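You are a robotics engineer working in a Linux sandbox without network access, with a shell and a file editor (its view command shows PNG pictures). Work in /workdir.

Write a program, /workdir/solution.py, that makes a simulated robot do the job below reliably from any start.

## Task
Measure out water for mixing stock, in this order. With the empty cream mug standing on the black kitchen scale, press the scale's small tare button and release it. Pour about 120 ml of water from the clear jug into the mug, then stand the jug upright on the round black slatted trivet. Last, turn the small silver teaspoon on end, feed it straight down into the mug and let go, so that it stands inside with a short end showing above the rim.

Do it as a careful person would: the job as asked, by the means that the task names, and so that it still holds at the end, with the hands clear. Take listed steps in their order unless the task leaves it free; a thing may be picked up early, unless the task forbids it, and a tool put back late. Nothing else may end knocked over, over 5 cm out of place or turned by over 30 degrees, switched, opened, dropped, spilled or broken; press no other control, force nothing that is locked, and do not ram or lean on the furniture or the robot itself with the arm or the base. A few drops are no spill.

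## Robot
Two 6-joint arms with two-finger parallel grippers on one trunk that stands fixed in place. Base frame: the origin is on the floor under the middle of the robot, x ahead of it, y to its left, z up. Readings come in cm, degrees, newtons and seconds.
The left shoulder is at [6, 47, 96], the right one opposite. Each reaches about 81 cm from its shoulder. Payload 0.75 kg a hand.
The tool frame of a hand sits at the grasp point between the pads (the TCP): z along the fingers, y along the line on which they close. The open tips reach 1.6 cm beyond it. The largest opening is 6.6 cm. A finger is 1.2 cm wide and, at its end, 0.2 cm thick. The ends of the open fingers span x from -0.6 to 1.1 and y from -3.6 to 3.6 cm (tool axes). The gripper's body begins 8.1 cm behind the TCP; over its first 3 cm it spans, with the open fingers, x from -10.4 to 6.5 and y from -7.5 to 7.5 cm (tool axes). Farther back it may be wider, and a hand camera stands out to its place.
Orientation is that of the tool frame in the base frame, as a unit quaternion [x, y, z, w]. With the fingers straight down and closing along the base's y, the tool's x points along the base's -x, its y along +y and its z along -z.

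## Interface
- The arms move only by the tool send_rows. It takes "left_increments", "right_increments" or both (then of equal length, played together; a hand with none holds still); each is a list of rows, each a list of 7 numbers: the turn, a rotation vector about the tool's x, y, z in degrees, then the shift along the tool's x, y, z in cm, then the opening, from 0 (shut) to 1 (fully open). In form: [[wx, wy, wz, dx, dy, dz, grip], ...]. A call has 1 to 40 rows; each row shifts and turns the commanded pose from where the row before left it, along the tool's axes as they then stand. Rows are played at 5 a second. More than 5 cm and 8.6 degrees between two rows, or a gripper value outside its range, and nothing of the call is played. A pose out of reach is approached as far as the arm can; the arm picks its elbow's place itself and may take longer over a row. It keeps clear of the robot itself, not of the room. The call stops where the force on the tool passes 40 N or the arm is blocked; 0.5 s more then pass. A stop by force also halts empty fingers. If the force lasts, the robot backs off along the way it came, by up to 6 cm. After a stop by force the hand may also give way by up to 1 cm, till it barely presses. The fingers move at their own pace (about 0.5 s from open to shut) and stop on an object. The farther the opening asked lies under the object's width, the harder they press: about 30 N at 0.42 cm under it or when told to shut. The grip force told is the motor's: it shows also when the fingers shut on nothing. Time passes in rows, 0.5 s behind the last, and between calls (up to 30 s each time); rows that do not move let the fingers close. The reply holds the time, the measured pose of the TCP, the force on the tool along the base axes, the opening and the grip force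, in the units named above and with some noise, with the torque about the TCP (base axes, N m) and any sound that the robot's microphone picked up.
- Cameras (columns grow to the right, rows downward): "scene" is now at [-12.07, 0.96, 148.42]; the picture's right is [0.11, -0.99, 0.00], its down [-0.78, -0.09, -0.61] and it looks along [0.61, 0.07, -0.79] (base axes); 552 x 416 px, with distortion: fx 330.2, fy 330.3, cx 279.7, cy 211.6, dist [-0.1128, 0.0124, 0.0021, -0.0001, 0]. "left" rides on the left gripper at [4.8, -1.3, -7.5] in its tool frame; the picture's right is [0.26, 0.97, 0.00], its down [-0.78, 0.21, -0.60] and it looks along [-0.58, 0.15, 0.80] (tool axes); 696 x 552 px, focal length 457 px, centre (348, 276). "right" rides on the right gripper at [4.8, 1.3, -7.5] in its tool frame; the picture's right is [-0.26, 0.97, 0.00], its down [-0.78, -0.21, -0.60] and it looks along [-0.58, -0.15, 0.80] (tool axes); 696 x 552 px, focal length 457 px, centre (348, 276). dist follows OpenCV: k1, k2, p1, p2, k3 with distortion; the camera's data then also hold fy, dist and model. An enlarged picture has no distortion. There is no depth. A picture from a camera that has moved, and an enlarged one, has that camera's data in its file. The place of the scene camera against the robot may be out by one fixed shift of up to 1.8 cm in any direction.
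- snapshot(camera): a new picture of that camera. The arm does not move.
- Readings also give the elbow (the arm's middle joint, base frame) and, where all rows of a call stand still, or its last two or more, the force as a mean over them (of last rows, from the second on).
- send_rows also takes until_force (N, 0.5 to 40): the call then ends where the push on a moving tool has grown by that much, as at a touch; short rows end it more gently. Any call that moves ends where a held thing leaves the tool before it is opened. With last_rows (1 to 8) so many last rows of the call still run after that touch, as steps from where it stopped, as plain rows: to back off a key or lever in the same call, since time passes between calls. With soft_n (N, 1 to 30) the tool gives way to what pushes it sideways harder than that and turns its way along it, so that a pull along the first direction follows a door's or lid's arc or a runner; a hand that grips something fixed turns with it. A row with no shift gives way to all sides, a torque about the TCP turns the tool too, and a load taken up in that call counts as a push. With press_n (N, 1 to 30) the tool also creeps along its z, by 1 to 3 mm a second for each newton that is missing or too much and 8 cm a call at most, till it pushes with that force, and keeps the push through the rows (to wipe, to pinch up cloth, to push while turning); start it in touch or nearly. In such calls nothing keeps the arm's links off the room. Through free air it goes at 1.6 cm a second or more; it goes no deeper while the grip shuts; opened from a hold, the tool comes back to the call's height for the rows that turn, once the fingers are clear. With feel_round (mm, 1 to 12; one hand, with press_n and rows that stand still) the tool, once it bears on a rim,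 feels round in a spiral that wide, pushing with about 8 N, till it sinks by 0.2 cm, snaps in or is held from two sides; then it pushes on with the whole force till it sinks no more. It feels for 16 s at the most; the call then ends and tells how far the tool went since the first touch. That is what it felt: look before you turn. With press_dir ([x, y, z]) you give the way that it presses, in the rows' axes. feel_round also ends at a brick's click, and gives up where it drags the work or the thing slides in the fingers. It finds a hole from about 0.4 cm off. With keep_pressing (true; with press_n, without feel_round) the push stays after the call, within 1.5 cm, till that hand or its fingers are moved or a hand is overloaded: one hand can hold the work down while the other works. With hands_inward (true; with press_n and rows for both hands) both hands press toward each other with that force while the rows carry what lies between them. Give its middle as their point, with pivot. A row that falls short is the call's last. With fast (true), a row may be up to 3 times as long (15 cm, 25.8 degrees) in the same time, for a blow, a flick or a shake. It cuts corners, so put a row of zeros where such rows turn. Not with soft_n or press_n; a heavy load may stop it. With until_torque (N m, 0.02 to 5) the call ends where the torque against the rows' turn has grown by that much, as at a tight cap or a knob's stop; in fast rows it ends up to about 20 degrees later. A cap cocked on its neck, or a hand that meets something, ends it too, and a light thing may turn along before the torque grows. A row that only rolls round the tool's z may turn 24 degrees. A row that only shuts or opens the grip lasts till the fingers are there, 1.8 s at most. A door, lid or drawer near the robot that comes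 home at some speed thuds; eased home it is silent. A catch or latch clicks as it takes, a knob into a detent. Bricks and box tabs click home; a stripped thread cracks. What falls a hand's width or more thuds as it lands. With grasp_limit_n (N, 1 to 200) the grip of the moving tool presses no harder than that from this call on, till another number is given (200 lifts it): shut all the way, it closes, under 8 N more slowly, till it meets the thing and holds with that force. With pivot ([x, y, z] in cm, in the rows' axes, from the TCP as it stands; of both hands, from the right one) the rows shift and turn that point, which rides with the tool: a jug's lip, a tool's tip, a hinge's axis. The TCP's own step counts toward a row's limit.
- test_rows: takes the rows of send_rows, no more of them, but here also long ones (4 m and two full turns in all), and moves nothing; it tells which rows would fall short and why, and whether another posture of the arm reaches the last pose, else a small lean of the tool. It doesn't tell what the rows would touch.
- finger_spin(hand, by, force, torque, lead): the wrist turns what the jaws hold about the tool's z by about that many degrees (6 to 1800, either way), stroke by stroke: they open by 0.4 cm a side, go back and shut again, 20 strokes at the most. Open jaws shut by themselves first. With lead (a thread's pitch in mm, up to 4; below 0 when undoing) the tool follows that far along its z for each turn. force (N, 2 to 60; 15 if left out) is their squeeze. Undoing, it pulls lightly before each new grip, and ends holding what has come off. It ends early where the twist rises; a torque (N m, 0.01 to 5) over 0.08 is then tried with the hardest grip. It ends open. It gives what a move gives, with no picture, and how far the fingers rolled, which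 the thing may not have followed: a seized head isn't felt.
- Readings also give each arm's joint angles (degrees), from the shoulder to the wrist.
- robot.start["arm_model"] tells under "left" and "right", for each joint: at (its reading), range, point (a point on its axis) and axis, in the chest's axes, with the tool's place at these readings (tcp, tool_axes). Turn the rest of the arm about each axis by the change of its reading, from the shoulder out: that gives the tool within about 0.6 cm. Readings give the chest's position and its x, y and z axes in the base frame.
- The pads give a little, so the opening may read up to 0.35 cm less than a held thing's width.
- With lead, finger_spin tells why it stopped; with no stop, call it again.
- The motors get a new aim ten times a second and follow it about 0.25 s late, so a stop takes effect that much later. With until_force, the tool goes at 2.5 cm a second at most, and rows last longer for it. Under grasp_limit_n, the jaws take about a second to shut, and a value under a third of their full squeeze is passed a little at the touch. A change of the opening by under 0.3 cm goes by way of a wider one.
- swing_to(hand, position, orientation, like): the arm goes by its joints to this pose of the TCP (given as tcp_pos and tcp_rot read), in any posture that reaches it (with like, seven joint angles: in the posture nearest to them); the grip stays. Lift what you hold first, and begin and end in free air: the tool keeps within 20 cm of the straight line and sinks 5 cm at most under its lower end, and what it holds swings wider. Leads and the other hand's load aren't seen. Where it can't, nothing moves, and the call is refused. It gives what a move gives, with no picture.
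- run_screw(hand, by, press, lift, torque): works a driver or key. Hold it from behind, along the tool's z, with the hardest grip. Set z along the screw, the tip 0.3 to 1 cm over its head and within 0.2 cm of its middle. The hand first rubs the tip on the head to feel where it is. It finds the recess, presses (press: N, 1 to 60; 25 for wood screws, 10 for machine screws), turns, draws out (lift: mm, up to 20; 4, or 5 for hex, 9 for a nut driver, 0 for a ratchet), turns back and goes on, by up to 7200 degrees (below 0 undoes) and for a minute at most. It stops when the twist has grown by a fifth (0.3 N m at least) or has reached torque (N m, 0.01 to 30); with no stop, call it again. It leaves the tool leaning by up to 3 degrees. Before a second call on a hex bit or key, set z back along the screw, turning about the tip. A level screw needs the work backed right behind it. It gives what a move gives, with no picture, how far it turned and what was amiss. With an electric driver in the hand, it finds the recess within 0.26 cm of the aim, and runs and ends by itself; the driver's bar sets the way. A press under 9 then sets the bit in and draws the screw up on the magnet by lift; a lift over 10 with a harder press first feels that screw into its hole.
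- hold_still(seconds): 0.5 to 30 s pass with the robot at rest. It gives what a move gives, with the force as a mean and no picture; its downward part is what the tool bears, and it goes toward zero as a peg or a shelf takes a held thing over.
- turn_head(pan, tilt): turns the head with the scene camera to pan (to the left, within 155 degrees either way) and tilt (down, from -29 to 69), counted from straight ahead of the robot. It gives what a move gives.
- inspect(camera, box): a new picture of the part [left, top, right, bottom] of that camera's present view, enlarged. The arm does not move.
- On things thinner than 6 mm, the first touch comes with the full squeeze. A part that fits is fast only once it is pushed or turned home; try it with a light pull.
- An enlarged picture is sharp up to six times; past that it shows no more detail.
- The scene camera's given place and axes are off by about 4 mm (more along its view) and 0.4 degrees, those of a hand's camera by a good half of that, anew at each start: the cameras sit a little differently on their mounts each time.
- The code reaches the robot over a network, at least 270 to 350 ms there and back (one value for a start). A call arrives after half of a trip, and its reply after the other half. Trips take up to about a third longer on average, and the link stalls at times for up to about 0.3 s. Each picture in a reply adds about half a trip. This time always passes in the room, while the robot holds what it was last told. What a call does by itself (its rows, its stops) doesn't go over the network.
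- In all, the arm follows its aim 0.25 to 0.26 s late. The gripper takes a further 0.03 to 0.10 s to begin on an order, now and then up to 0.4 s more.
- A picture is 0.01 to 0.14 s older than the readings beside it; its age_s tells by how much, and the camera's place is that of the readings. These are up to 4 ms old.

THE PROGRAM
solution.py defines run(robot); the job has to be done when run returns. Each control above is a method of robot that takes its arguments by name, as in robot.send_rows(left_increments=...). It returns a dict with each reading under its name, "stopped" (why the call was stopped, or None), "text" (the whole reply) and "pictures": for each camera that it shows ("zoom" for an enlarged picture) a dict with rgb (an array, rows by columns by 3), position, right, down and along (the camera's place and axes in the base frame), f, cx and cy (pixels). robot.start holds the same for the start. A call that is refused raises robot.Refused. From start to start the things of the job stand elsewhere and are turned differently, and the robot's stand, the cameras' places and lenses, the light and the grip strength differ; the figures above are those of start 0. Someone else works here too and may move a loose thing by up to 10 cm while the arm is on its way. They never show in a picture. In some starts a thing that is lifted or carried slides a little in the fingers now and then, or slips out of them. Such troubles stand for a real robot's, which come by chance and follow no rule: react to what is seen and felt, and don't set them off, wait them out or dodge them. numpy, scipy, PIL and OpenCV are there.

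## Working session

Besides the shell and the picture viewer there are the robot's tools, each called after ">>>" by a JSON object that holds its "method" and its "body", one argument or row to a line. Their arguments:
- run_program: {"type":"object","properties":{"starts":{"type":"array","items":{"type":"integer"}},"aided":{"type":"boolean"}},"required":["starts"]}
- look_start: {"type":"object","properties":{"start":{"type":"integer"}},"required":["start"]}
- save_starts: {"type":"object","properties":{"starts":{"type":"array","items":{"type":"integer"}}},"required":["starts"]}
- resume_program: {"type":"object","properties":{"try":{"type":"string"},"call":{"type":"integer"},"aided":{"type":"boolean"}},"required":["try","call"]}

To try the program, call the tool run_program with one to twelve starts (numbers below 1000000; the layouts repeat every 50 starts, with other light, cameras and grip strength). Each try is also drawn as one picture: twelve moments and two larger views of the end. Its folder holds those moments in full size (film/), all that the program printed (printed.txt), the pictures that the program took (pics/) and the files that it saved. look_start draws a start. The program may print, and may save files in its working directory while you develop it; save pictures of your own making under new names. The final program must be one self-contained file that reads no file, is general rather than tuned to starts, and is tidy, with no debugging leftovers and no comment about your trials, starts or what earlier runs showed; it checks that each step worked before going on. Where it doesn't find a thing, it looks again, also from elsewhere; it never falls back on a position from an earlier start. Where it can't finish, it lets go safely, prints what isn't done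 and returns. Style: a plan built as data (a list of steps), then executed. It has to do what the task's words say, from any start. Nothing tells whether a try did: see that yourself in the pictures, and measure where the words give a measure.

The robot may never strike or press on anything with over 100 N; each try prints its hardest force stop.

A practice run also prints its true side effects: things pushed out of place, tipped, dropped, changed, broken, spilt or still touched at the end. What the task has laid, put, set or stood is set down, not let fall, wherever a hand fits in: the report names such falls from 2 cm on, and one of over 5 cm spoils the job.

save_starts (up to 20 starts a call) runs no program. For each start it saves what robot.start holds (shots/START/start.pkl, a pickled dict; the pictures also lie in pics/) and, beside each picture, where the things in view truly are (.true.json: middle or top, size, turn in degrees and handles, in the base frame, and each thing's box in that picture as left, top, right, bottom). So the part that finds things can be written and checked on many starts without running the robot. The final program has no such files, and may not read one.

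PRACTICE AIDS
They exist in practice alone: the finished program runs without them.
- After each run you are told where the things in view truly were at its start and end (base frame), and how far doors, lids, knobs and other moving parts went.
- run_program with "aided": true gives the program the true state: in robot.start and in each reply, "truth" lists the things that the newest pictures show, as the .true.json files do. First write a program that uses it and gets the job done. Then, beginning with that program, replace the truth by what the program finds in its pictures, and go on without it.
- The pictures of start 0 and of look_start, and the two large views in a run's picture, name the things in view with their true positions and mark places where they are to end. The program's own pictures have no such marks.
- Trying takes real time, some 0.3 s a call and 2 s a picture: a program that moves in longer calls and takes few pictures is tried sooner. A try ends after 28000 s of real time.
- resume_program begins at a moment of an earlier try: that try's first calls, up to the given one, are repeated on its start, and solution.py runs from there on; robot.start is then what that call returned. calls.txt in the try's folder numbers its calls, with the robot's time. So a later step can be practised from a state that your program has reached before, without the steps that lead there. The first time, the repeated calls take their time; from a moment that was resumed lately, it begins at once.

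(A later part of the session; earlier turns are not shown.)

```bash
cd /workdir; cat -n src/70_job.py | sed -n 270,440p; cat src/80_plan.py; cat dev/tail.py; cat dev/sum.sh; cat dev/exp.py; ls runs | tail -40
```

```text
   270	        while self.weigh() < grams + 2:
   271	            if tilt < 50:
   272	                self.find_mug()
   273	                self.see_jug_in_hand()
   274	            tilt += np.clip((55 - tilt) / 3, 0.8, 5)
   275	            self.tilt_jug(yaw, tilt)
   276	        return tilt
   277	
   278	    def meter_water(self, yaw, tilt):
   279	        """Keeps up a flow that slows as the amount nears, till it is time to stop; gives the tilt."""
   280	        grams, gain = self.weigh(), 0
   281	        while grams + gain <= WATER:
   282	            before, grams = grams, self.weigh()
   283	            gain, missing = grams - before, WATER - grams
   284	            if gain < 1 + missing / 40:
   285	                if missing < 3:
   286	                    break
   287	                tilt += np.clip(missing / 80, 0.3, 0.9)
   288	                self.tilt_jug(yaw, tilt)
   289	                grams = self.weigh()
   290	        return tilt
   291	
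   292	    def set_jug_down(self, goal):
   293	        self.carry_jug(shift(z=1.2) @ goal, step=0.6)
   294	        self.carry_jug(shift(z=-0.2) @ goal, step=0.4)
   295	        self.right.touch_down(3)
   296	        self.right.grip(3.0)
   297	        self.jug, self.jug_in_hand = goal, None
   298	        self.right.stand_by()
   299	
   300	    def stand_jug(self):
   301	        def goal_at(yaw):
   302	            return shift(z=TRIVET_HEIGHT) @ facing(self.trivet, yaw)
   303	
   304	        def comfort(yaw):
   305	            grip = goal_at(yaw) @ JUG_GRIP
   306	            way = [shift(z=4) @ grip, grip, grip @ shift(z=-9)]
   307	            return rating("right", way, self.mug_room(), 3) - abs(yaw + 95) / 20
   308	
   309	        for _ in range(4):
   310	            yaw = max(range(-125, -79, 5), key=comfort)
   311	            self.bring_jug(shift(z=3) @ goal_at(yaw))
   312	            self.see_jug_in_hand()
   313	            self.trivet = find(self.cell, TRIVET, self.trivet)
   314	            if distance(self.held_jug(), shift(z=3) @ goal_at(yaw)) < 2:
   315	                break
   316	        else:
   317	            raise Trouble("the jug does not come over the trivet")
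   318	        self.set_jug_down(goal_at(yaw))
   319	        self.jug, self.trivet = find(self.cell, JUG, self.jug), find(self.cell, TRIVET, self.trivet)
   320	        if distance(self.jug, goal_at(yaw)) > TRIVET_RADIUS - JUG_FOOT:
   321	            raise Trouble("the jug does not stand on the trivet")
   322	
   323	    # ------------------------------------------------------------ the teaspoon
   324	
   325	    def spoon_weighs(self):
   326	        return self.weigh() > self.poured + 10
   327	
   328	    def pick_spoon(self):
   329	        def pinch_of(forward, aside, twist=0):
   330	            return shift(*SPOON_PINCH) @ turn([aside, forward, 0]) @ turn_z(twist) @ FINGERS_DOWN @ shift(z=-FINGERTIP)
   331	
   332	        def comfort(choice):
   333	            way = [shift(z=height) @ self.spoon @ pinch_of(*choice) for height in (9, 0)]
   334	            room = rating("left", way, self.mug_room() + self.jug_room(), 3)
   335	            return min(room, 14) - np.abs(choice) @ [0.4, 0.6, 0.3]
   336	
   337	        if self.spoon_in_hand is not None or self.spoon_let_go:
   338	            return
   339	        arm = self.left
   340	        self.find_scale()
   341	        spoon = self.spoon = find(self.cell, SPOON, self.spoon)
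   342	        choice = max(product((0, 8), (0, 10, -10), (0, 10, -10, 20, -20)), key=comfort)
   343	        pinch = pinch_of(*choice)
   344	        arm.opening = 4.5
   345	        arm.travel(shift(z=8) @ spoon @ pinch)
   346	        for height, doubt in ((8, 0.8), (3, 0.4)):
   347	            arm.settle(shift(z=height) @ spoon @ pinch)
   348	            spoon = sight(self.cell, arm, spoon_outline, spoon, SPOON_PINCH, doubt)
   349	        arm.opening = 2.8
   350	        arm.settle(shift(z=1.2) @ spoon @ pinch)
   351	        arm.touch_down(4)
   352	        arm.grip(0)
   353	        arm.move(shift(z=5) @ arm.tool, step=0.7)
   354	        if not EMPTY < arm.width < 1.2:
   355	            raise Trouble("the fingers missed the teaspoon")
   356	        self.spoon_in_hand = inverse(pinch_of(*choice[:2]))
   357	
   358	    def see_spoon_in_hand(self, doubt):
   359	        """Measures how the spoon lies in the hand, whichever way it has rolled between the fingers."""
   360	        if self.left.width < EMPTY:
   361	            raise Trouble("the teaspoon has left the hand")
   362	        guess = self.left.tool @ self.spoon_in_hand
   363	        view, fits = self.cell.zoom(place(guess), 10), []
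   364	        for angle in (0, 180) if self.left.width > 0.5 else (90, -90):
   365	            roll = shift(*SPOON_AXIS) @ turn_x(angle) @ shift(*-SPOON_AXIS)
   366	            spread = doubt * np.array([4, 4, 4, 1.2, 1.2, 0.6])
   367	            spoon, match = locate(view, spoon_outline, guess @ roll, spread, carry(guess, SPOON_PINCH))
   368	            fits.append((match, spoon @ inverse(roll)))
   369	        match, spoon = max(fits, key=lambda fit: fit[0])
   370	        if match < 0.35:
   371	            raise Trouble("the teaspoon is not seen in the hand")
   372	        self.spoon_in_hand = inverse(self.left.tool) @ spoon
   373	
   374	    def feed_spoon(self):
   375	        def tool_at(yaw, height):
   376	            """The hand with the spoon on end over the mug, its tip that high above the mug's foot."""
   377	            spoon = facing(self.mug, yaw) @ shift(0.5, 0, height) @ turn_y(90) @ shift(*-SPOON_AXIS)
   378	            return spoon @ inverse(self.spoon_in_hand)
   379	
   380	        def comfort(yaw):
   381	            way = [tool_at(yaw, MUG_HEIGHT + 3), tool_at(yaw, MUG_FLOOR), tool_at(yaw, MUG_FLOOR) @ shift(z=-6)]
   382	            return rating("left", way, self.jug_room(), 3) - abs(yaw - 95) / 10
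   383	
   384	        def lower_to(height):
   385	            arm.move(tool_at(yaw, height), step=0.7)
   386	            return self.spoon_weighs()
   387	
   388	        if self.spoon_let_go:
   389	            return
   390	        arm = self.left
   391	        yaw = max(range(70, 126, 5), key=comfort)
   392	        arm.travel(tool_at(yaw, MUG_HEIGHT + 3.5), carry(self.spoon_in_hand, SPOON_SHAPE))
   393	        for doubt in (1.0, 0.5, 0.5, 0.5):
   394	            arm.settle(tool_at(yaw, MUG_HEIGHT + 3))
   395	            self.find_mug()
   396	            self.see_spoon_in_hand(doubt)
   397	            if distance(arm.tool, tool_at(yaw, MUG_HEIGHT + 3)) < 0.6:
   398	                break
   399	        if any(lower_to(MUG_HEIGHT - depth) for depth in (0, 1.5, 4)):
   400	            raise Trouble("the teaspoon meets the mug's rim")
   401	        if not any(lower_to(MUG_FLOOR + height) for height in np.arange(1.6, -2.1, -0.4)):
   402	            raise Trouble("the teaspoon does not reach the bottom of the mug")
   403	        arm.grip(3.0)
   404	        self.spoon_in_hand, self.spoon_let_go = None, True
   405	        arm.move(shift(z=3) @ arm.tool, step=1.0)
   406	        arm.stand_by()
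   407	
   408	    def check_spoon(self):
   409	        if not self.spoon_weighs():
   410	            self.spoon, self.spoon_let_go = None, False
   411	            raise Trouble("the scale does not bear the teaspoon")
   412	
   413	    # ------------------------------------------------------------ after trouble
   414	
   415	    def recover(self):
   416	        """Takes the empty hands out of the way, and a held jug back over the place that it came from."""
   417	        if self.right.width < EMPTY:
   418	            self.jug_in_hand = None
   419	        if self.left.width < EMPTY:
   420	            self.spoon_in_hand = None
   421	        self.clear_hands()
   422	        if self.jug_in_hand is not None:
   423	            self.bring_jug(shift(z=3) @ self.jug)
   424	            self.see_jug_in_hand()
   425	            self.trivet = find(self.cell, TRIVET, self.trivet)
   426	
   427	    def put_jug_back(self):
   428	        if self.jug_in_hand is not None:
   429	            self.bring_jug(shift(z=3) @ self.jug)
   430	            self.set_jug_down(self.jug)
   431	
   432	    def put_spoon_back(self):
   433	        if self.spoon_in_hand is not None:
   434	            tool = self.spoon @ inverse(self.spoon_in_hand)
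   435	            self.left.travel(shift(z=2) @ tool, carry(self.spoon_in_hand, SPOON_SHAPE))
   436	            self.left.touch_down(4)
   437	            self.spoon_in_hand = None
# ---------------------------------------------------------------- the plan

Step = namedtuple("Step", "title action back")  # after trouble, the plan goes back by that many steps
PLAN = [
    Step("find the things", Job.survey, 0),
    Step("tare the scale", Job.tare, 1),
    Step("turn the jug's handle towards the hand", Job.turn_jug, 0),
    Step("lift the jug", Job.lift_jug, 1),
    Step("pour 120 ml into the mug", Job.pour, 2),
    Step("stand the jug on the trivet", Job.stand_jug, 3),
    Step("pick up the teaspoon", Job.pick_spoon, 0),
    Step("stand the teaspoon in the mug", Job.feed_spoon, 1),
    Step("confirm that the teaspoon is in the mug", Job.check_spoon, 2),
]
RECOVERY = Step("clear the hands", Job.recover, 0)
LETTING_GO = [
    Step("put the jug back", Job.put_jug_back, 0),
    Step("put the teaspoon back", Job.put_spoon_back, 0),
    RECOVERY,
]
TRIES = 5


def attempt(job, step):
    try:
        step.action(job)
    except Trouble as trouble:
        print(f"Could not {step.title}: {trouble}.")
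        return False
    return True


def run(robot):
    job, failures, index = Job(robot), Counter(), 0
    while index < len(PLAN):
        step = PLAN[index]
        if attempt(job, step):
            index += 1
            continue
        failures[step] += 1
        attempt(job, RECOVERY)
        if failures[step] == TRIES:
            for last in LETTING_GO:
                attempt(job, last)
            print("Not done: " + "; ".join(left.title for left in PLAN[index:]) + ".")
            return
        index -= step.back
    print(f"Done, with {job.poured} g of water in the mug.")

# ================= development only
import pickle as _pk, time as _time, traceback as _tb
np.set_printoptions(precision=1, suppress=True, linewidth=200)
_T={}; _log=open('log.txt','w'); _fits=[]; _state={'cell':None,'n':0}
def _p(*a):
    c=_state['cell']; print(f"[{_state['n']:3d} {c.readings['time_s'] if c else 0:5.1f}]",*a,file=_log,flush=True)
def _note(r):
    for t in r.get('truth') or []:
        if 'centre' in t: _T[t['name']]=t
def _tr(n):
    t=_T.get(n)
    return '' if not t else f"{n}:{t['centre']} yaw {t.get('yaw')} tilt {t.get('tilt')} z {t.get('foot_top_z')}"
_call=Cell.call
def _c(self,name,**kw):
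    _state['cell']=self
    r=_call(self,name,**kw); _note(r); _state['n']+=1
    if name=='send_rows':
        side='left' if 'left_increments' in kw else 'right'; rows=kw[side+'_increments']
        _p(f"  {side} rows {len(rows)} pos {r[side+'_tcp_pos']} F {r[side+'_ft_force']} w {r[side+'_width']} q {r[side+'_joint angles']}",r['stopped'] or '', 'SOUND '+[l for l in r['text'].split('\n') if 'sound' in l.lower()][0] if 'sound' in r['text'].lower() else '')
    return r
Cell.call=_c
_locate=locate
def locate(view,outline,guess,spread,pivot=None):
    f,m=_locate(view,outline,guess,spread,pivot)
    pv=place(guess) if pivot is None else pivot; loc=carry(inverse(guess),pv); nm=outline.__name__[:-8]
    key={'jug':'water jug','spoon':'teaspoon','mug':'mug','trivet':'trivet','panel':'kitchen scale'}.get(nm)
    extra=''
    if nm=='jug': extra=f"ctr {carry(f,[1.65,0,7.25])}"
    if nm=='spoon': extra=f"ctr {carry(f,[0,0,0.7])}"
    if nm!='jug_body':
        _p(f"fit#{len(_fits)} {nm} m={m:.2f} at {place(f)} yaw {heading(f):.0f} lean {lean(f):.0f} moved {carry(f,loc)-pv} {turn_between(guess,f)} {extra} | {_tr(key)}")
        im=view.rgb.copy(); pts,_=outline(carry(inverse(f),view.eye))
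        for u in view.project(carry(f,pts)): cv2.circle(im,(int(round(u[0]*8)),int(round(u[1]*8))),7,(255,0,0),-1,cv2.LINE_AA,3)
        cv2.imwrite(f'fit{len(_fits):03d}_{nm}.jpg',im[...,::-1])
        _fits.append(dict(nm=nm,jpg=cv2.imencode('.png',view.rgb)[1] if KEEP else None,view={k:v for k,v in view.__dict__.items() if k in('size','eye','axes','focal','centre','dist','hulls')},guess=guess,spread=spread,pivot=pivot,frame=f,match=m,T=dict(_T)))
    return f,m
KEEP=True
_weigh=Job.weigh
def _w(self):
    g=_weigh(self); _p('weigh',g); return g
Job.weigh=_w
def _wrap(step):
    def act(job):
        _p('=== '+step.title)
        try: step.action(job)
        except Trouble as t: _p('TROUBLE',t); raise
    return step._replace(action=act)
PLAN[:]=[_wrap(s) for s in PLAN]
_run=run
def run(robot):
    _note(robot.start)
    try: _run(robot)
    except Exception: print(_tb.format_exc()[-700:])
    _pk.dump(_fits,open('fits.pkl','wb'))
#!/bin/bash
# summary of a batch of runs
for d in $(ls -d runs/$1_start* | sort -t t -k3 -n); do
  echo "## $d  $(grep -c TROUBLE $d/log.txt) troubles; weigh: $(grep weigh $d/log.txt | awk '{printf "%s ", $NF}' | awk '{for(i=NF-6;i<=NF;i++) if(i>0) printf "%s ", $i}') | $(tail -1 $d/printed.txt | cut -c1-80)"
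  grep -E "TROUBLE|SOUND|stopped" $d/log.txt | cut -c1-220
done

def run(robot):
    j=Job(robot); _state['cell']=j.cell; _note(robot.start)
    def tell(tag):
        r=robot.inspect(camera='scene',box=[220,90,440,255])
        t=[t for t in r.get('truth',[]) if t['name']=='water jug'][0]
        print(tag,j.right.width,j.right.reading('grip_force'),t['centre'][2],t['yaw'],t['tilt'],carry(inverse(j.right.tool),t['centre']))
    j.survey(); j.lift_jug(); tell('lift')
    def st(yaw):
        o=[j.tilted_jug(yaw,t,b,3.5) for t,b in ((0,2),(18,2),(36,0.6))]; return [o[0]@shift(8),*o]
    j.bring_jug(*st(-80)); tell('36')
    j.carry_jug(*st(-80)[::-1]); tell('back')
    j.stand_jug()
013_start20
013_start21
013_start22
013_start5
014_start19
014_start23
014_start24
014_start25
014_start26
014_start27
014_start28
014_start29
014_start3
014_start30
014_start31
014_start7
015_start25
016_start25
017_start25
018_start25
019_start25
020_start25
021_start25
022_start31
023_start31
024_start12
024_start16
024_start20
024_start25
024_start31
024_start32
024_start33
024_start34
024_start35
024_start36
024_start37
024_start39
025_start25
026_start25
027_start25
```

```bash
cd /workdir; awk '/=== pick up/{f=1} f' runs/024_start36/log.txt | cut -c1-260 | head -120
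```

```text
[147 214.4] === pick up the teaspoon
[148 214.4] fit#35 panel m=0.73 at [38.6  4.2 85. ] yaw 0 lean 0 moved [-0.  0. -0.] [0. 0. 0.]  | kitchen scale:[39.0, 3.9, 85.9] yaw -90.0 tilt 0 z [85.0, 86.8]
[149 214.4] fit#36 mug m=0.49 at [40.5  4.2 86.8] yaw 0 lean 0 moved [ 0. -0.  0.] [0. 0. 0.]  | mug:[40.8, 2.1, 91.5] yaw -90.0 tilt 0 z [86.8, 96.3]
[153 219.6] fit#37 spoon m=0.72 at [30.6 21.4 85. ] yaw 115 lean 0 moved [0.2 0.  0. ] [0.  0.  2.6] ctr [30.6 21.4 85.7] | teaspoon:[30.9, 21.1, 85.7] yaw 115.0 tilt 0 z [85.0, 86.4]
[154 228.7]   left rows 29 pos [32.6, 16.62, 95.15] F [2.1, -1.1, 4.8] w 4.48 q [48.8, 11.2, 0.0, 96.6, 0.0, 71.8, 163.6]  
[155 229.8]   left rows 1 pos [32.66, 16.67, 94.45] F [-0.7, 0.4, 4.2] w 4.48 q [48.8, 11.9, 0.0, 96.9, -0.3, 71.2, 163.9]  
[156 229.8] fit#38 spoon m=0.56 at [32.4 21.6 84.9] yaw 112 lean 1 moved [ 1.5  0.1 -0.2] [ 0.2 -0.8 -3.5] ctr [32.4 21.6 85.6] | teaspoon:[30.9, 21.1, 85.7] yaw 115.0 tilt 0 z [85.0, 86.4]
[157 232.6]   left rows 6 pos [34.41, 16.95, 89.29] F [-0.4, 0.1, 5.1] w 4.48 q [46.7, 17.9, 0.0, 98.7, -0.3, 64.3, 158.5]  
[158 233.7]   left rows 1 pos [34.49, 16.93, 89.15] F [2.9, -2.4, 4.8] w 4.48 q [46.7, 18.1, 0.0, 98.8, -0.2, 64.1, 158.4]  
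[159 234.7]   left rows 1 pos [34.28, 16.89, 89.09] F [-0.4, 0.6, -0.3] w 4.48 q [46.8, 18.1, 0.0, 98.9, 0.1, 64.2, 158.1]  
[160 234.7] fit#39 spoon m=0.52 at [32.  21.2 84.8] yaw 110 lean 1 moved [-0.5 -0.4 -0.1] [-0.2 -0.2 -1.1] ctr [32.  21.2 85.5] | teaspoon:[30.9, 21.1, 85.7] yaw 115.0 tilt 0 z [85.0, 86.4]
[161 237.0]   left rows 2 pos [33.75, 16.31, 88.17] F [3.4, -2.3, 6.5] w 2.78 q [47.9, 18.4, 0.0, 100.3, -0.2, 61.4, 158.4]  
[162 238.1]   left rows 1 pos [33.78, 16.44, 87.45] F [1.9, -1.9, 6.0] w 2.78 q [47.9, 19.3, 0.0, 100.6, -0.4, 60.9, 158.5]  
[163 242.9]   left rows 20 pos [33.75, 16.46, 86.56] F [1.0, -1.2, 10.2] w 2.75 q [48.0, 20.1, 0.0, 101.3, -0.5, 59.3, 158.6]  
[164 244.6]   left rows 3 pos [33.84, 16.46, 86.63] F [0.2, 0.5, 8.3] w 0.0 q [47.9, 20.0, 0.0, 101.3, -0.5, 59.2, 158.6]  
[165 247.0]   left rows 8 pos [33.32, 16.93, 89.56] F [-0.9, 1.4, -9.3] w 0.0 q [48.0, 18.0, 0.0, 98.1, -0.5, 67.4, 158.6]  
[165 247.0] TROUBLE the fingers missed the teaspoon
[166 248.7]   left rows 3 pos [33.39, 16.88, 89.67] F [0.9, 0.1, -8.8] w 3.51 q [48.0, 17.9, 0.0, 98.0, -0.5, 67.5, 158.6]  
[167 251.3]   left rows 8 pos [33.69, 16.48, 100.99] F [-0.4, 0.2, -9.4] w 3.51 q [48.1, 13.0, 0.0, 82.6, -0.6, 87.8, 158.6]  
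[168 257.1]   left rows 25 pos [27.93, 45.47, 117.41] F [10.9, -0.8, 9.9] w 3.51 q [2.3, -22.8, 0.0, 90.4, 2.0, 111.2, 3.4]  
[168 257.1] === pick up the teaspoon
[169 257.1] fit#40 panel m=0.76 at [38.7  4.2 85. ] yaw 0 lean 0 moved [ 0.  0. -0.] [0. 0. 0.]  | kitchen scale:[39.0, 3.9, 85.9] yaw -90.0 tilt 0 z [85.0, 86.8]
[170 257.1] fit#41 mug m=0.50 at [40.5  4.2 86.8] yaw 0 lean 0 moved [-0. -0.  0.] [0. 0. 0.]  | mug:[40.8, 2.1, 91.5] yaw -90.0 tilt 0 z [86.8, 96.3]
[171 257.1] fit#42 spoon m=0.70 at [30.5 21.7 85. ] yaw 115 lean 0 moved [-0.1  0.3  0. ] [ 0.   0.  -0.2] ctr [30.5 21.7 85.7] | teaspoon:[30.8, 21.4, 85.7] yaw 116.0 tilt 5 z [84.9, 86.5]
[172 266.0]   left rows 28 pos [32.23, 17.08, 95.16] F [3.3, -2.4, 6.8] w 4.51 q [49.0, 10.0, 0.0, 98.2, -0.3, 71.2, 163.5]  
[173 267.1]   left rows 1 pos [32.36, 17.19, 94.16] F [-7.5, 7.2, 0.8] w 4.51 q [48.6, 11.4, 0.0, 98.3, -0.1, 70.9, 163.5]  
[174 268.1]   left rows 1 pos [32.6, 17.15, 94.41] F [-10.3, 11.5, -3.7] w 4.51 q [48.3, 11.5, 0.0, 97.7, 0.0, 71.3, 163.1]  
[175 269.2]   left rows 1 pos [32.67, 17.1, 94.48] F [-9.7, 10.8, -3.3] w 4.51 q [48.3, 11.5, 0.0, 97.5, 0.0, 71.3, 163.1]  
[176 269.2] fit#43 spoon m=0.73 at [32.4 22.  84.6] yaw 111 lean 0 moved [ 1.5  0.2 -0.4] [-0.2 -0.3 -3.9] ctr [32.4 22.  85.3] | teaspoon:[30.8, 21.4, 85.7] yaw 116.0 tilt 5 z [84.9, 86.5]
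[177 272.1]   left rows 6 pos [34.42, 16.92, 89.93] F [0.0, -0.4, 5.0] w 4.51 q [46.6, 16.3, 0.0, 99.8, 0.0, 62.9, 157.5]  
[178 273.4]   left rows 1 pos [34.31, 17.26, 89.18] F [2.2, -3.2, 7.2] w 4.51 q [46.4, 16.9, 0.0, 100.6, 0.0, 62.5, 157.3]  
[179 273.4] fit#44 spoon m=0.63 at [31.7 21.9 84.4] yaw 110 lean 1 moved [-0.8 -0.2 -0.2] [-0.3  0.  -1. ] ctr [31.7 21.9 85.1] | teaspoon:[30.8, 21.4, 85.7] yaw 116.0 tilt 5 z [84.9, 86.5]
[180 275.7]   left rows 3 pos [33.52, 17.19, 87.05] F [3.5, -1.8, 6.8] w 2.81 q [47.7, 18.2, 0.0, 103.1, -0.9, 58.8, 158.4]  
[181 276.8]   left rows 1 pos [33.35, 17.05, 87.0] F [2.1, -0.6, 3.4] w 2.81 q [48.0, 18.3, 0.0, 103.2, -0.9, 58.8, 158.4]  
[182 278.0]   left rows 1 pos [33.28, 17.02, 86.99] F [0.1, -0.3, 1.5] w 2.81 q [48.0, 18.3, 0.0, 103.2, -0.7, 58.8, 158.2]  
[183 282.9]   left rows 20 pos [33.35, 16.98, 86.56] F [0.0, -0.6, 9.1] w 2.78 q [48.0, 18.5, 0.0, 103.9, -0.8, 57.3, 158.4]  
[184 284.6]   left rows 3 pos [33.37, 17.02, 86.53] F [0.6, -1.1, 8.0] w 0.19 q [47.9, 18.5, 0.0, 103.9, -0.8, 57.3, 158.3]  
[185 287.1]   left rows 8 pos [32.95, 17.52, 89.53] F [-1.0, 1.8, -10.5] w 0.19 q [47.9, 16.3, 0.0, 100.8, -0.8, 65.5, 158.3]  
[185 287.1] === stand the teaspoon in the mug
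[186 293.1]   left rows 25 pos [40.06, 5.95, 114.32] F [1.3, -2.2, 6.7] w 0.19 q [33.2, 9.3, 0.0, 102.1, 107.9, 55.7, 60.7]  
[187 294.5]   left rows 3 pos [40.39, 5.55, 111.39] F [2.6, -0.8, 6.1] w 0.19 q [33.4, 11.8, 0.0, 103.4, 109.0, 55.8, 58.4]  
[188 294.5] fit#45 mug m=0.49 at [40.5  4.2 86.8] yaw -90 lean 0 moved [ 0.1 -0.   0. ] [0. 0. 0.]  | mug:[40.8, 2.1, 91.5] yaw -90.0 tilt 0 z [86.8, 96.3]
[189 294.5] fit#46 spoon m=0.56 at [ 42.4   6.7 106.9] yaw 2 lean 83 moved [2.  2.1 0.7] [ 0.5 -6.1 -0.2] ctr [ 43.1   6.7 107. ] | teaspoon:[42.6, 6.4, 109.0] yaw -113.0 tilt 90 z [102.0, 116.0]
[189 294.5] fit#47 spoon m=0.47 at [ 44.4   6.8 107.3] yaw 0 lean 96 moved [2.7 2.1 0.9] [-0.2  5.5  0.3] ctr [ 43.7   6.8 107.2] | teaspoon:[42.6, 6.4, 109.0] yaw -113.0 tilt 90 z [102.0, 116.0]
[190 298.1]   left rows 3 pos [38.45, 3.41, 110.32] F [6.7, -3.9, 2.1] w 0.19 q [37.6, 12.0, 0.0, 104.9, 111.8, 52.6, 62.5]  
[191 299.2]   left rows 1 pos [38.41, 3.26, 109.97] F [14.6, -8.7, -1.1] w 0.19 q [38.1, 12.0, 0.0, 105.6, 113.1, 51.7, 61.9]  
[192 300.5]   left rows 2 pos [38.2, 3.39, 110.53] F [8.2, -8.0, -4.6] w 0.19 q [38.1, 11.1, 0.0, 105.6, 112.6, 51.5, 62.4]  
[193 300.5] fit#48 mug m=0.53 at [40.4  4.2 86.8] yaw -90 lean 0 moved [-0.1 -0.   0. ] [0. 0. 0.]  | mug:[40.8, 2.1, 91.5] yaw -90.0 tilt 0 z [86.8, 96.3]
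[194 300.5] fit#49 spoon m=0.52 at [ 40.1   4.4 105.9] yaw -43 lean 90 moved [ 0.4 -0.1  0.1] [ 0.2 -1.1 -0.9] ctr [ 40.8   4.5 105.9] | teaspoon:[40.0, 4.1, 108.3] yaw -173.0 tilt 82 z [101.3, 115.3]
[194 300.5] fit#50 spoon m=0.49 at [ 42.    4.6 106. ] yaw -15 lean 91 moved [ 0.8 -0.1  0.2] [-0.   1.4  0.8] ctr [ 41.3   4.5 106. ] | teaspoon:[40.0, 4.1, 108.3] yaw -173.0 tilt 82 z [101.3, 115.3]
[195 304.2]   left rows 4 pos [37.7, 3.82, 109.87] F [3.9, -3.3, 5.9] w 0.19 q [38.0, 11.0, 0.0, 108.0, 115.2, 53.2, 57.5]  
[196 304.2] weigh 117
[197 306.6]   left rows 5 pos [37.85, 3.71, 106.64] F [2.3, -1.7, 6.1] w 0.19 q [38.0, 14.0, 0.0, 109.6, 116.6, 54.3, 55.2]  
[198 306.6] weigh 117
[199 308.7]   left rows 4 pos [38.0, 3.5, 103.97] F [2.7, -1.3, 6.9] w 0.19 q [38.2, 17.4, 0.0, 110.7, 119.6, 56.3, 50.3]  
[200 308.7] weigh 117
[201 311.1]   left rows 5 pos [37.73, 3.54, 100.77] F [4.0, -2.3, 6.4] w 0.19 q [38.4, 20.9, 0.0, 112.8, 122.9, 59.0, 44.6]  
[202 311.1] weigh 117
[203 312.8]   left rows 1 pos [37.72, 3.54, 100.32] F [3.4, -1.4, 6.0] w 0.19 q [38.4, 21.5, 0.0, 112.9, 123.2, 59.3, 44.1]  
[204 312.8] weigh 117
[205 314.4]   left rows 1 pos [37.84, 3.61, 99.83] F [-2.3, 0.0, 4.9] w 0.19 q [38.3, 22.1, 0.0, 113.1, 123.6, 59.6, 43.4]  
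[206 314.4] weigh 117
[207 316.0]   left rows 1 pos [37.85, 3.59, 99.46] F [-3.6, 2.1, 5.6] w 0.19 q [38.3, 22.7, 0.0, 113.1, 124.0, 60.0, 42.7]  
[208 316.0] weigh 117
[209 317.5]   left rows 1 pos [37.89, 3.56, 99.09] F [-3.2, 3.0, 5.9] w 0.19 q [38.3, 23.4, 0.0, 113.1, 124.4, 60.6, 41.5]  
[210 317.5] weigh 117
[211 319.1]   left rows 1 pos [37.76, 3.56, 98.83] F [-7.3, 4.4, 3.7] w 0.19 q [38.3, 23.6, 0.0, 113.0, 123.9, 60.6, 41.9]  
[212 319.1] weigh 117
[213 321.0]   left rows 1 pos [37.95, 3.53, 98.38] F [-5.3, 3.5, 5.3] w 0.19 q [38.3, 24.4, 0.0, 113.0, 124.7, 61.0, 41.0]  
[214 321.0] weigh 117
[215 322.6]   left rows 1 pos [37.89, 3.52, 98.14] F [0.1, -0.7, 4.6] w 0.19 q [38.3, 24.9, 0.0, 113.0, 124.9, 61.6, 40.4]  
[216 322.6] weigh 117
[217 324.2]   left rows 1 pos [37.85, 3.5, 97.69] F [2.7, -3.3, 5.9] w 0.19 q [38.3, 25.6, 0.0, 113.1, 125.2, 62.2, 39.5]  
[218 324.2] weigh 117
[219 325.8]   left rows 1 pos [37.92, 3.59, 97.22] F [3.2, -2.9, 5.2] w 0.19 q [38.2, 26.1, 0.0, 113.4, 125.8, 62.3, 39.2]  
[220 325.8] weigh 117
[220 325.8] TROUBLE the teaspoon does not reach the bottom of the mug
[220 325.8] === pick up the teaspoon
[220 325.8] === stand the teaspoon in the mug
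[221 330.4]   left rows 16 pos [37.97, 3.56, 111.56] F [2.3, -1.3, 6.5] w 0.19 q [38.3, 9.6, 0.0, 105.2, 110.8, 50.1, 64.9]  
[222 331.5]   left rows 1 pos [37.72, 3.58, 110.81] F [2.4, -2.7, 6.4] w 0.19 q [38.3, 10.0, 0.0, 106.4, 112.2, 51.2, 63.5]  
[223 332.6]   left rows 1 pos [37.66, 3.58, 110.62] F [-2.9, 3.2, 0.7] w 0.19 q [38.3, 10.1, 0.0, 106.4, 111.7, 51.0, 63.5]  
[224 333.7]   left rows 1 pos [37.72, 3.6, 110.57] F [-8.7, 7.6, -0.4] w 0.19 q [38.3, 10.1, 0.0, 106.4, 111.6, 50.9, 63.9]  
[225 333.7] fit#51 mug m=0.50 at [40.4  4.2 86.8] yaw -90 lean 0 moved [0. 0. 0.] [0. 0. 0.]  | mug:[40.8, 2.1, 91.5] yaw -90.0 tilt 0 z [86.8, 96.3]
[226 333.7] fit#52 spoon m=0.50 at [ 39.7   4.6 105.8] yaw 30 lean 89 moved [ 0.  -0.  -0.1] [ 0.2 -1.5  0.1] ctr [ 40.4   4.7 105.8] | teaspoon:[39.5, 4.3, 108.4] yaw 179.0 tilt 82 z [101.4, 115.4]
[226 333.7] fit#53 spoon m=0.51 at [ 41.6   4.8 106. ] yaw 59 lean 91 moved [ 0.6 -0.   0.1] [-0.5  1.  -0.4] ctr [ 40.9   4.7 106. ] | teaspoon:[39.5, 4.3, 108.4] yaw 179.0 tilt 82 z [101.4, 115.4]
[227 337.2]   left rows 4 pos [37.68, 3.57, 108.74] F [1.7, -2.3, 6.0] w 0.19 q [38.3, 12.1, 0.0, 108.3, 115.5, 53.2, 58.8]  
[228 337.2] weigh 117
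[229 339.4]   left rows 4 pos [37.28, 3.6, 106.38] F [1.9, -2.6, 6.2] w 0.19 q [38.5, 14.1, 0.0, 110.7, 118.1, 55.2, 54.5]  
[230 339.4] weigh 117
[231 341.7]   left rows 4 pos [37.25, 3.6, 103.88] F [3.0, -3.3, 6.4] w 0.19 q [38.5, 17.0, 0.0, 112.1, 120.5, 57.4, 50.0]  
[232 341.7] weigh 117
[233 344.2]   left rows 5 pos [37.29, 3.71, 100.72] F [3.1, -2.0, 6.8] w 0.19 q [38.6, 20.6, 0.0, 113.8, 123.4, 59.5, 44.8]  
[234 344.2] weigh 117
[235 345.9]   left rows 1 pos [37.19, 3.68, 100.22] F [0.0, 0.4, 5.4] w 0.19 q [38.6, 21.2, 0.0, 113.9, 123.5, 60.0, 44.5]  
[236 345.9] weigh 110
[237 347.6]   left rows 1 pos [37.02, 3.63, 99.77] F [-1.1, 1.4, 5.3] w 0.19 q [38.6, 21.9, 0.0, 114.0, 123.5, 60.9, 43.9]  
[238 347.6] weigh 117
[239 349.2]   left rows 1 pos [37.21, 3.64, 99.45] F [-2.5, 2.1, 5.3] w 0.19 q [38.6, 22.6, 0.0, 114.0, 124.5, 61.2, 42.8]  
[240 349.2] weigh 117
[241 350.8]   left rows 1 pos [37.22, 3.61, 99.21] F [-3.8, 3.9, 4.9] w 0.19 q [38.6, 22.9, 0.0, 114.0, 124.5, 61.2, 42.7]  
[242 350.8] weigh 117
[243 352.4]   left rows 1 pos [37.21, 3.59, 98.68] F [-4.7, 1.9, 4.9] w 0.19 q [38.6, 23.6, 0.0, 114.0, 124.6, 61.5, 42.0]  
[244 352.4] weigh 117
[245 354.0]   left rows 1 pos [37.26, 3.61, 98.24] F [-4.4, 2.1, 5.6] w 0.19 q [38.5, 24.3, 0.0, 114.0, 124.8, 62.2, 40.9]  
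[246 354.0] weigh 117
[247 355.6]   left rows 1 pos [37.35, 3.62, 98.18] F [2.1, -2.8, 6.1] w 0.19 q [38.5, 24.6, 0.0, 114.0, 125.4, 62.6, 40.6]  
[248 355.6] weigh 117
[249 357.2]   left rows 1 pos [37.35, 3.69, 97.59] F [-0.2, -0.9, 4.5] w 0.19 q [38.4, 25.3, 0.0, 114.1, 125.4, 62.8, 40.2]  
[250 357.2] weigh 117
[251 358.8]   left rows 1 pos [37.32, 3.7, 97.14] F [2.9, -3.2, 5.7] w 0.19 q [38.4, 25.8, 0.0, 114.2, 125.4, 63.0, 39.7]  
[252 358.8] weigh 117
[252 358.8] TROUBLE the teaspoon does not reach the bottom of the mug
[252 358.8] === pick up the teaspoon
[252 358.8] === stand the teaspoon in the mug
[253 363.4]   left rows 16 pos [37.42, 3.74, 111.63] F [2.0, -2.5, 6.1] w 0.19 q [38.4, 8.9, 0.0, 106.5, 111.8, 50.7, 64.9]  
[254 364.5]   left rows 1 pos [37.21, 3.68, 110.83] F [1.4, -2.3, 6.1] w 0.19 q [38.6, 9.6, 0.0, 107.5, 113.4, 51.7, 63.3]  
[255 364.5] fit#54 mug m=0.50 at [40.4  4.2 86.8] yaw -90 lean 0 moved [-0. -0.  0.] [0. 0. 0.]  | mug:[40.8, 2.1, 91.5] yaw -90.0 tilt 0 z [86.8, 96.3]
[256 364.5] fit#55 spoon m=0.47 at [ 39.3   4.7 106. ] yaw 178 lean 90 moved [-0.4  0.  -0.2] [-0.  -0.1  0.4] ctr [ 40.    4.8 106. ] | teaspoon:[39.0, 4.4, 108.6] yaw -176.0 tilt 82 z [101.6, 115.6]
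[256 364.5] fit#56 spoon m=0.48 at [ 41.2   4.9 106.2] yaw 172 lean 89 moved [0.2 0.1 0.1] [-0.8 -0.3 -0.5] ctr [ 40.5   4.8 106.2] | teaspoon:[39.0, 4.4, 108.6] yaw -176.0 tilt 82 z [101.6, 115.6]
```

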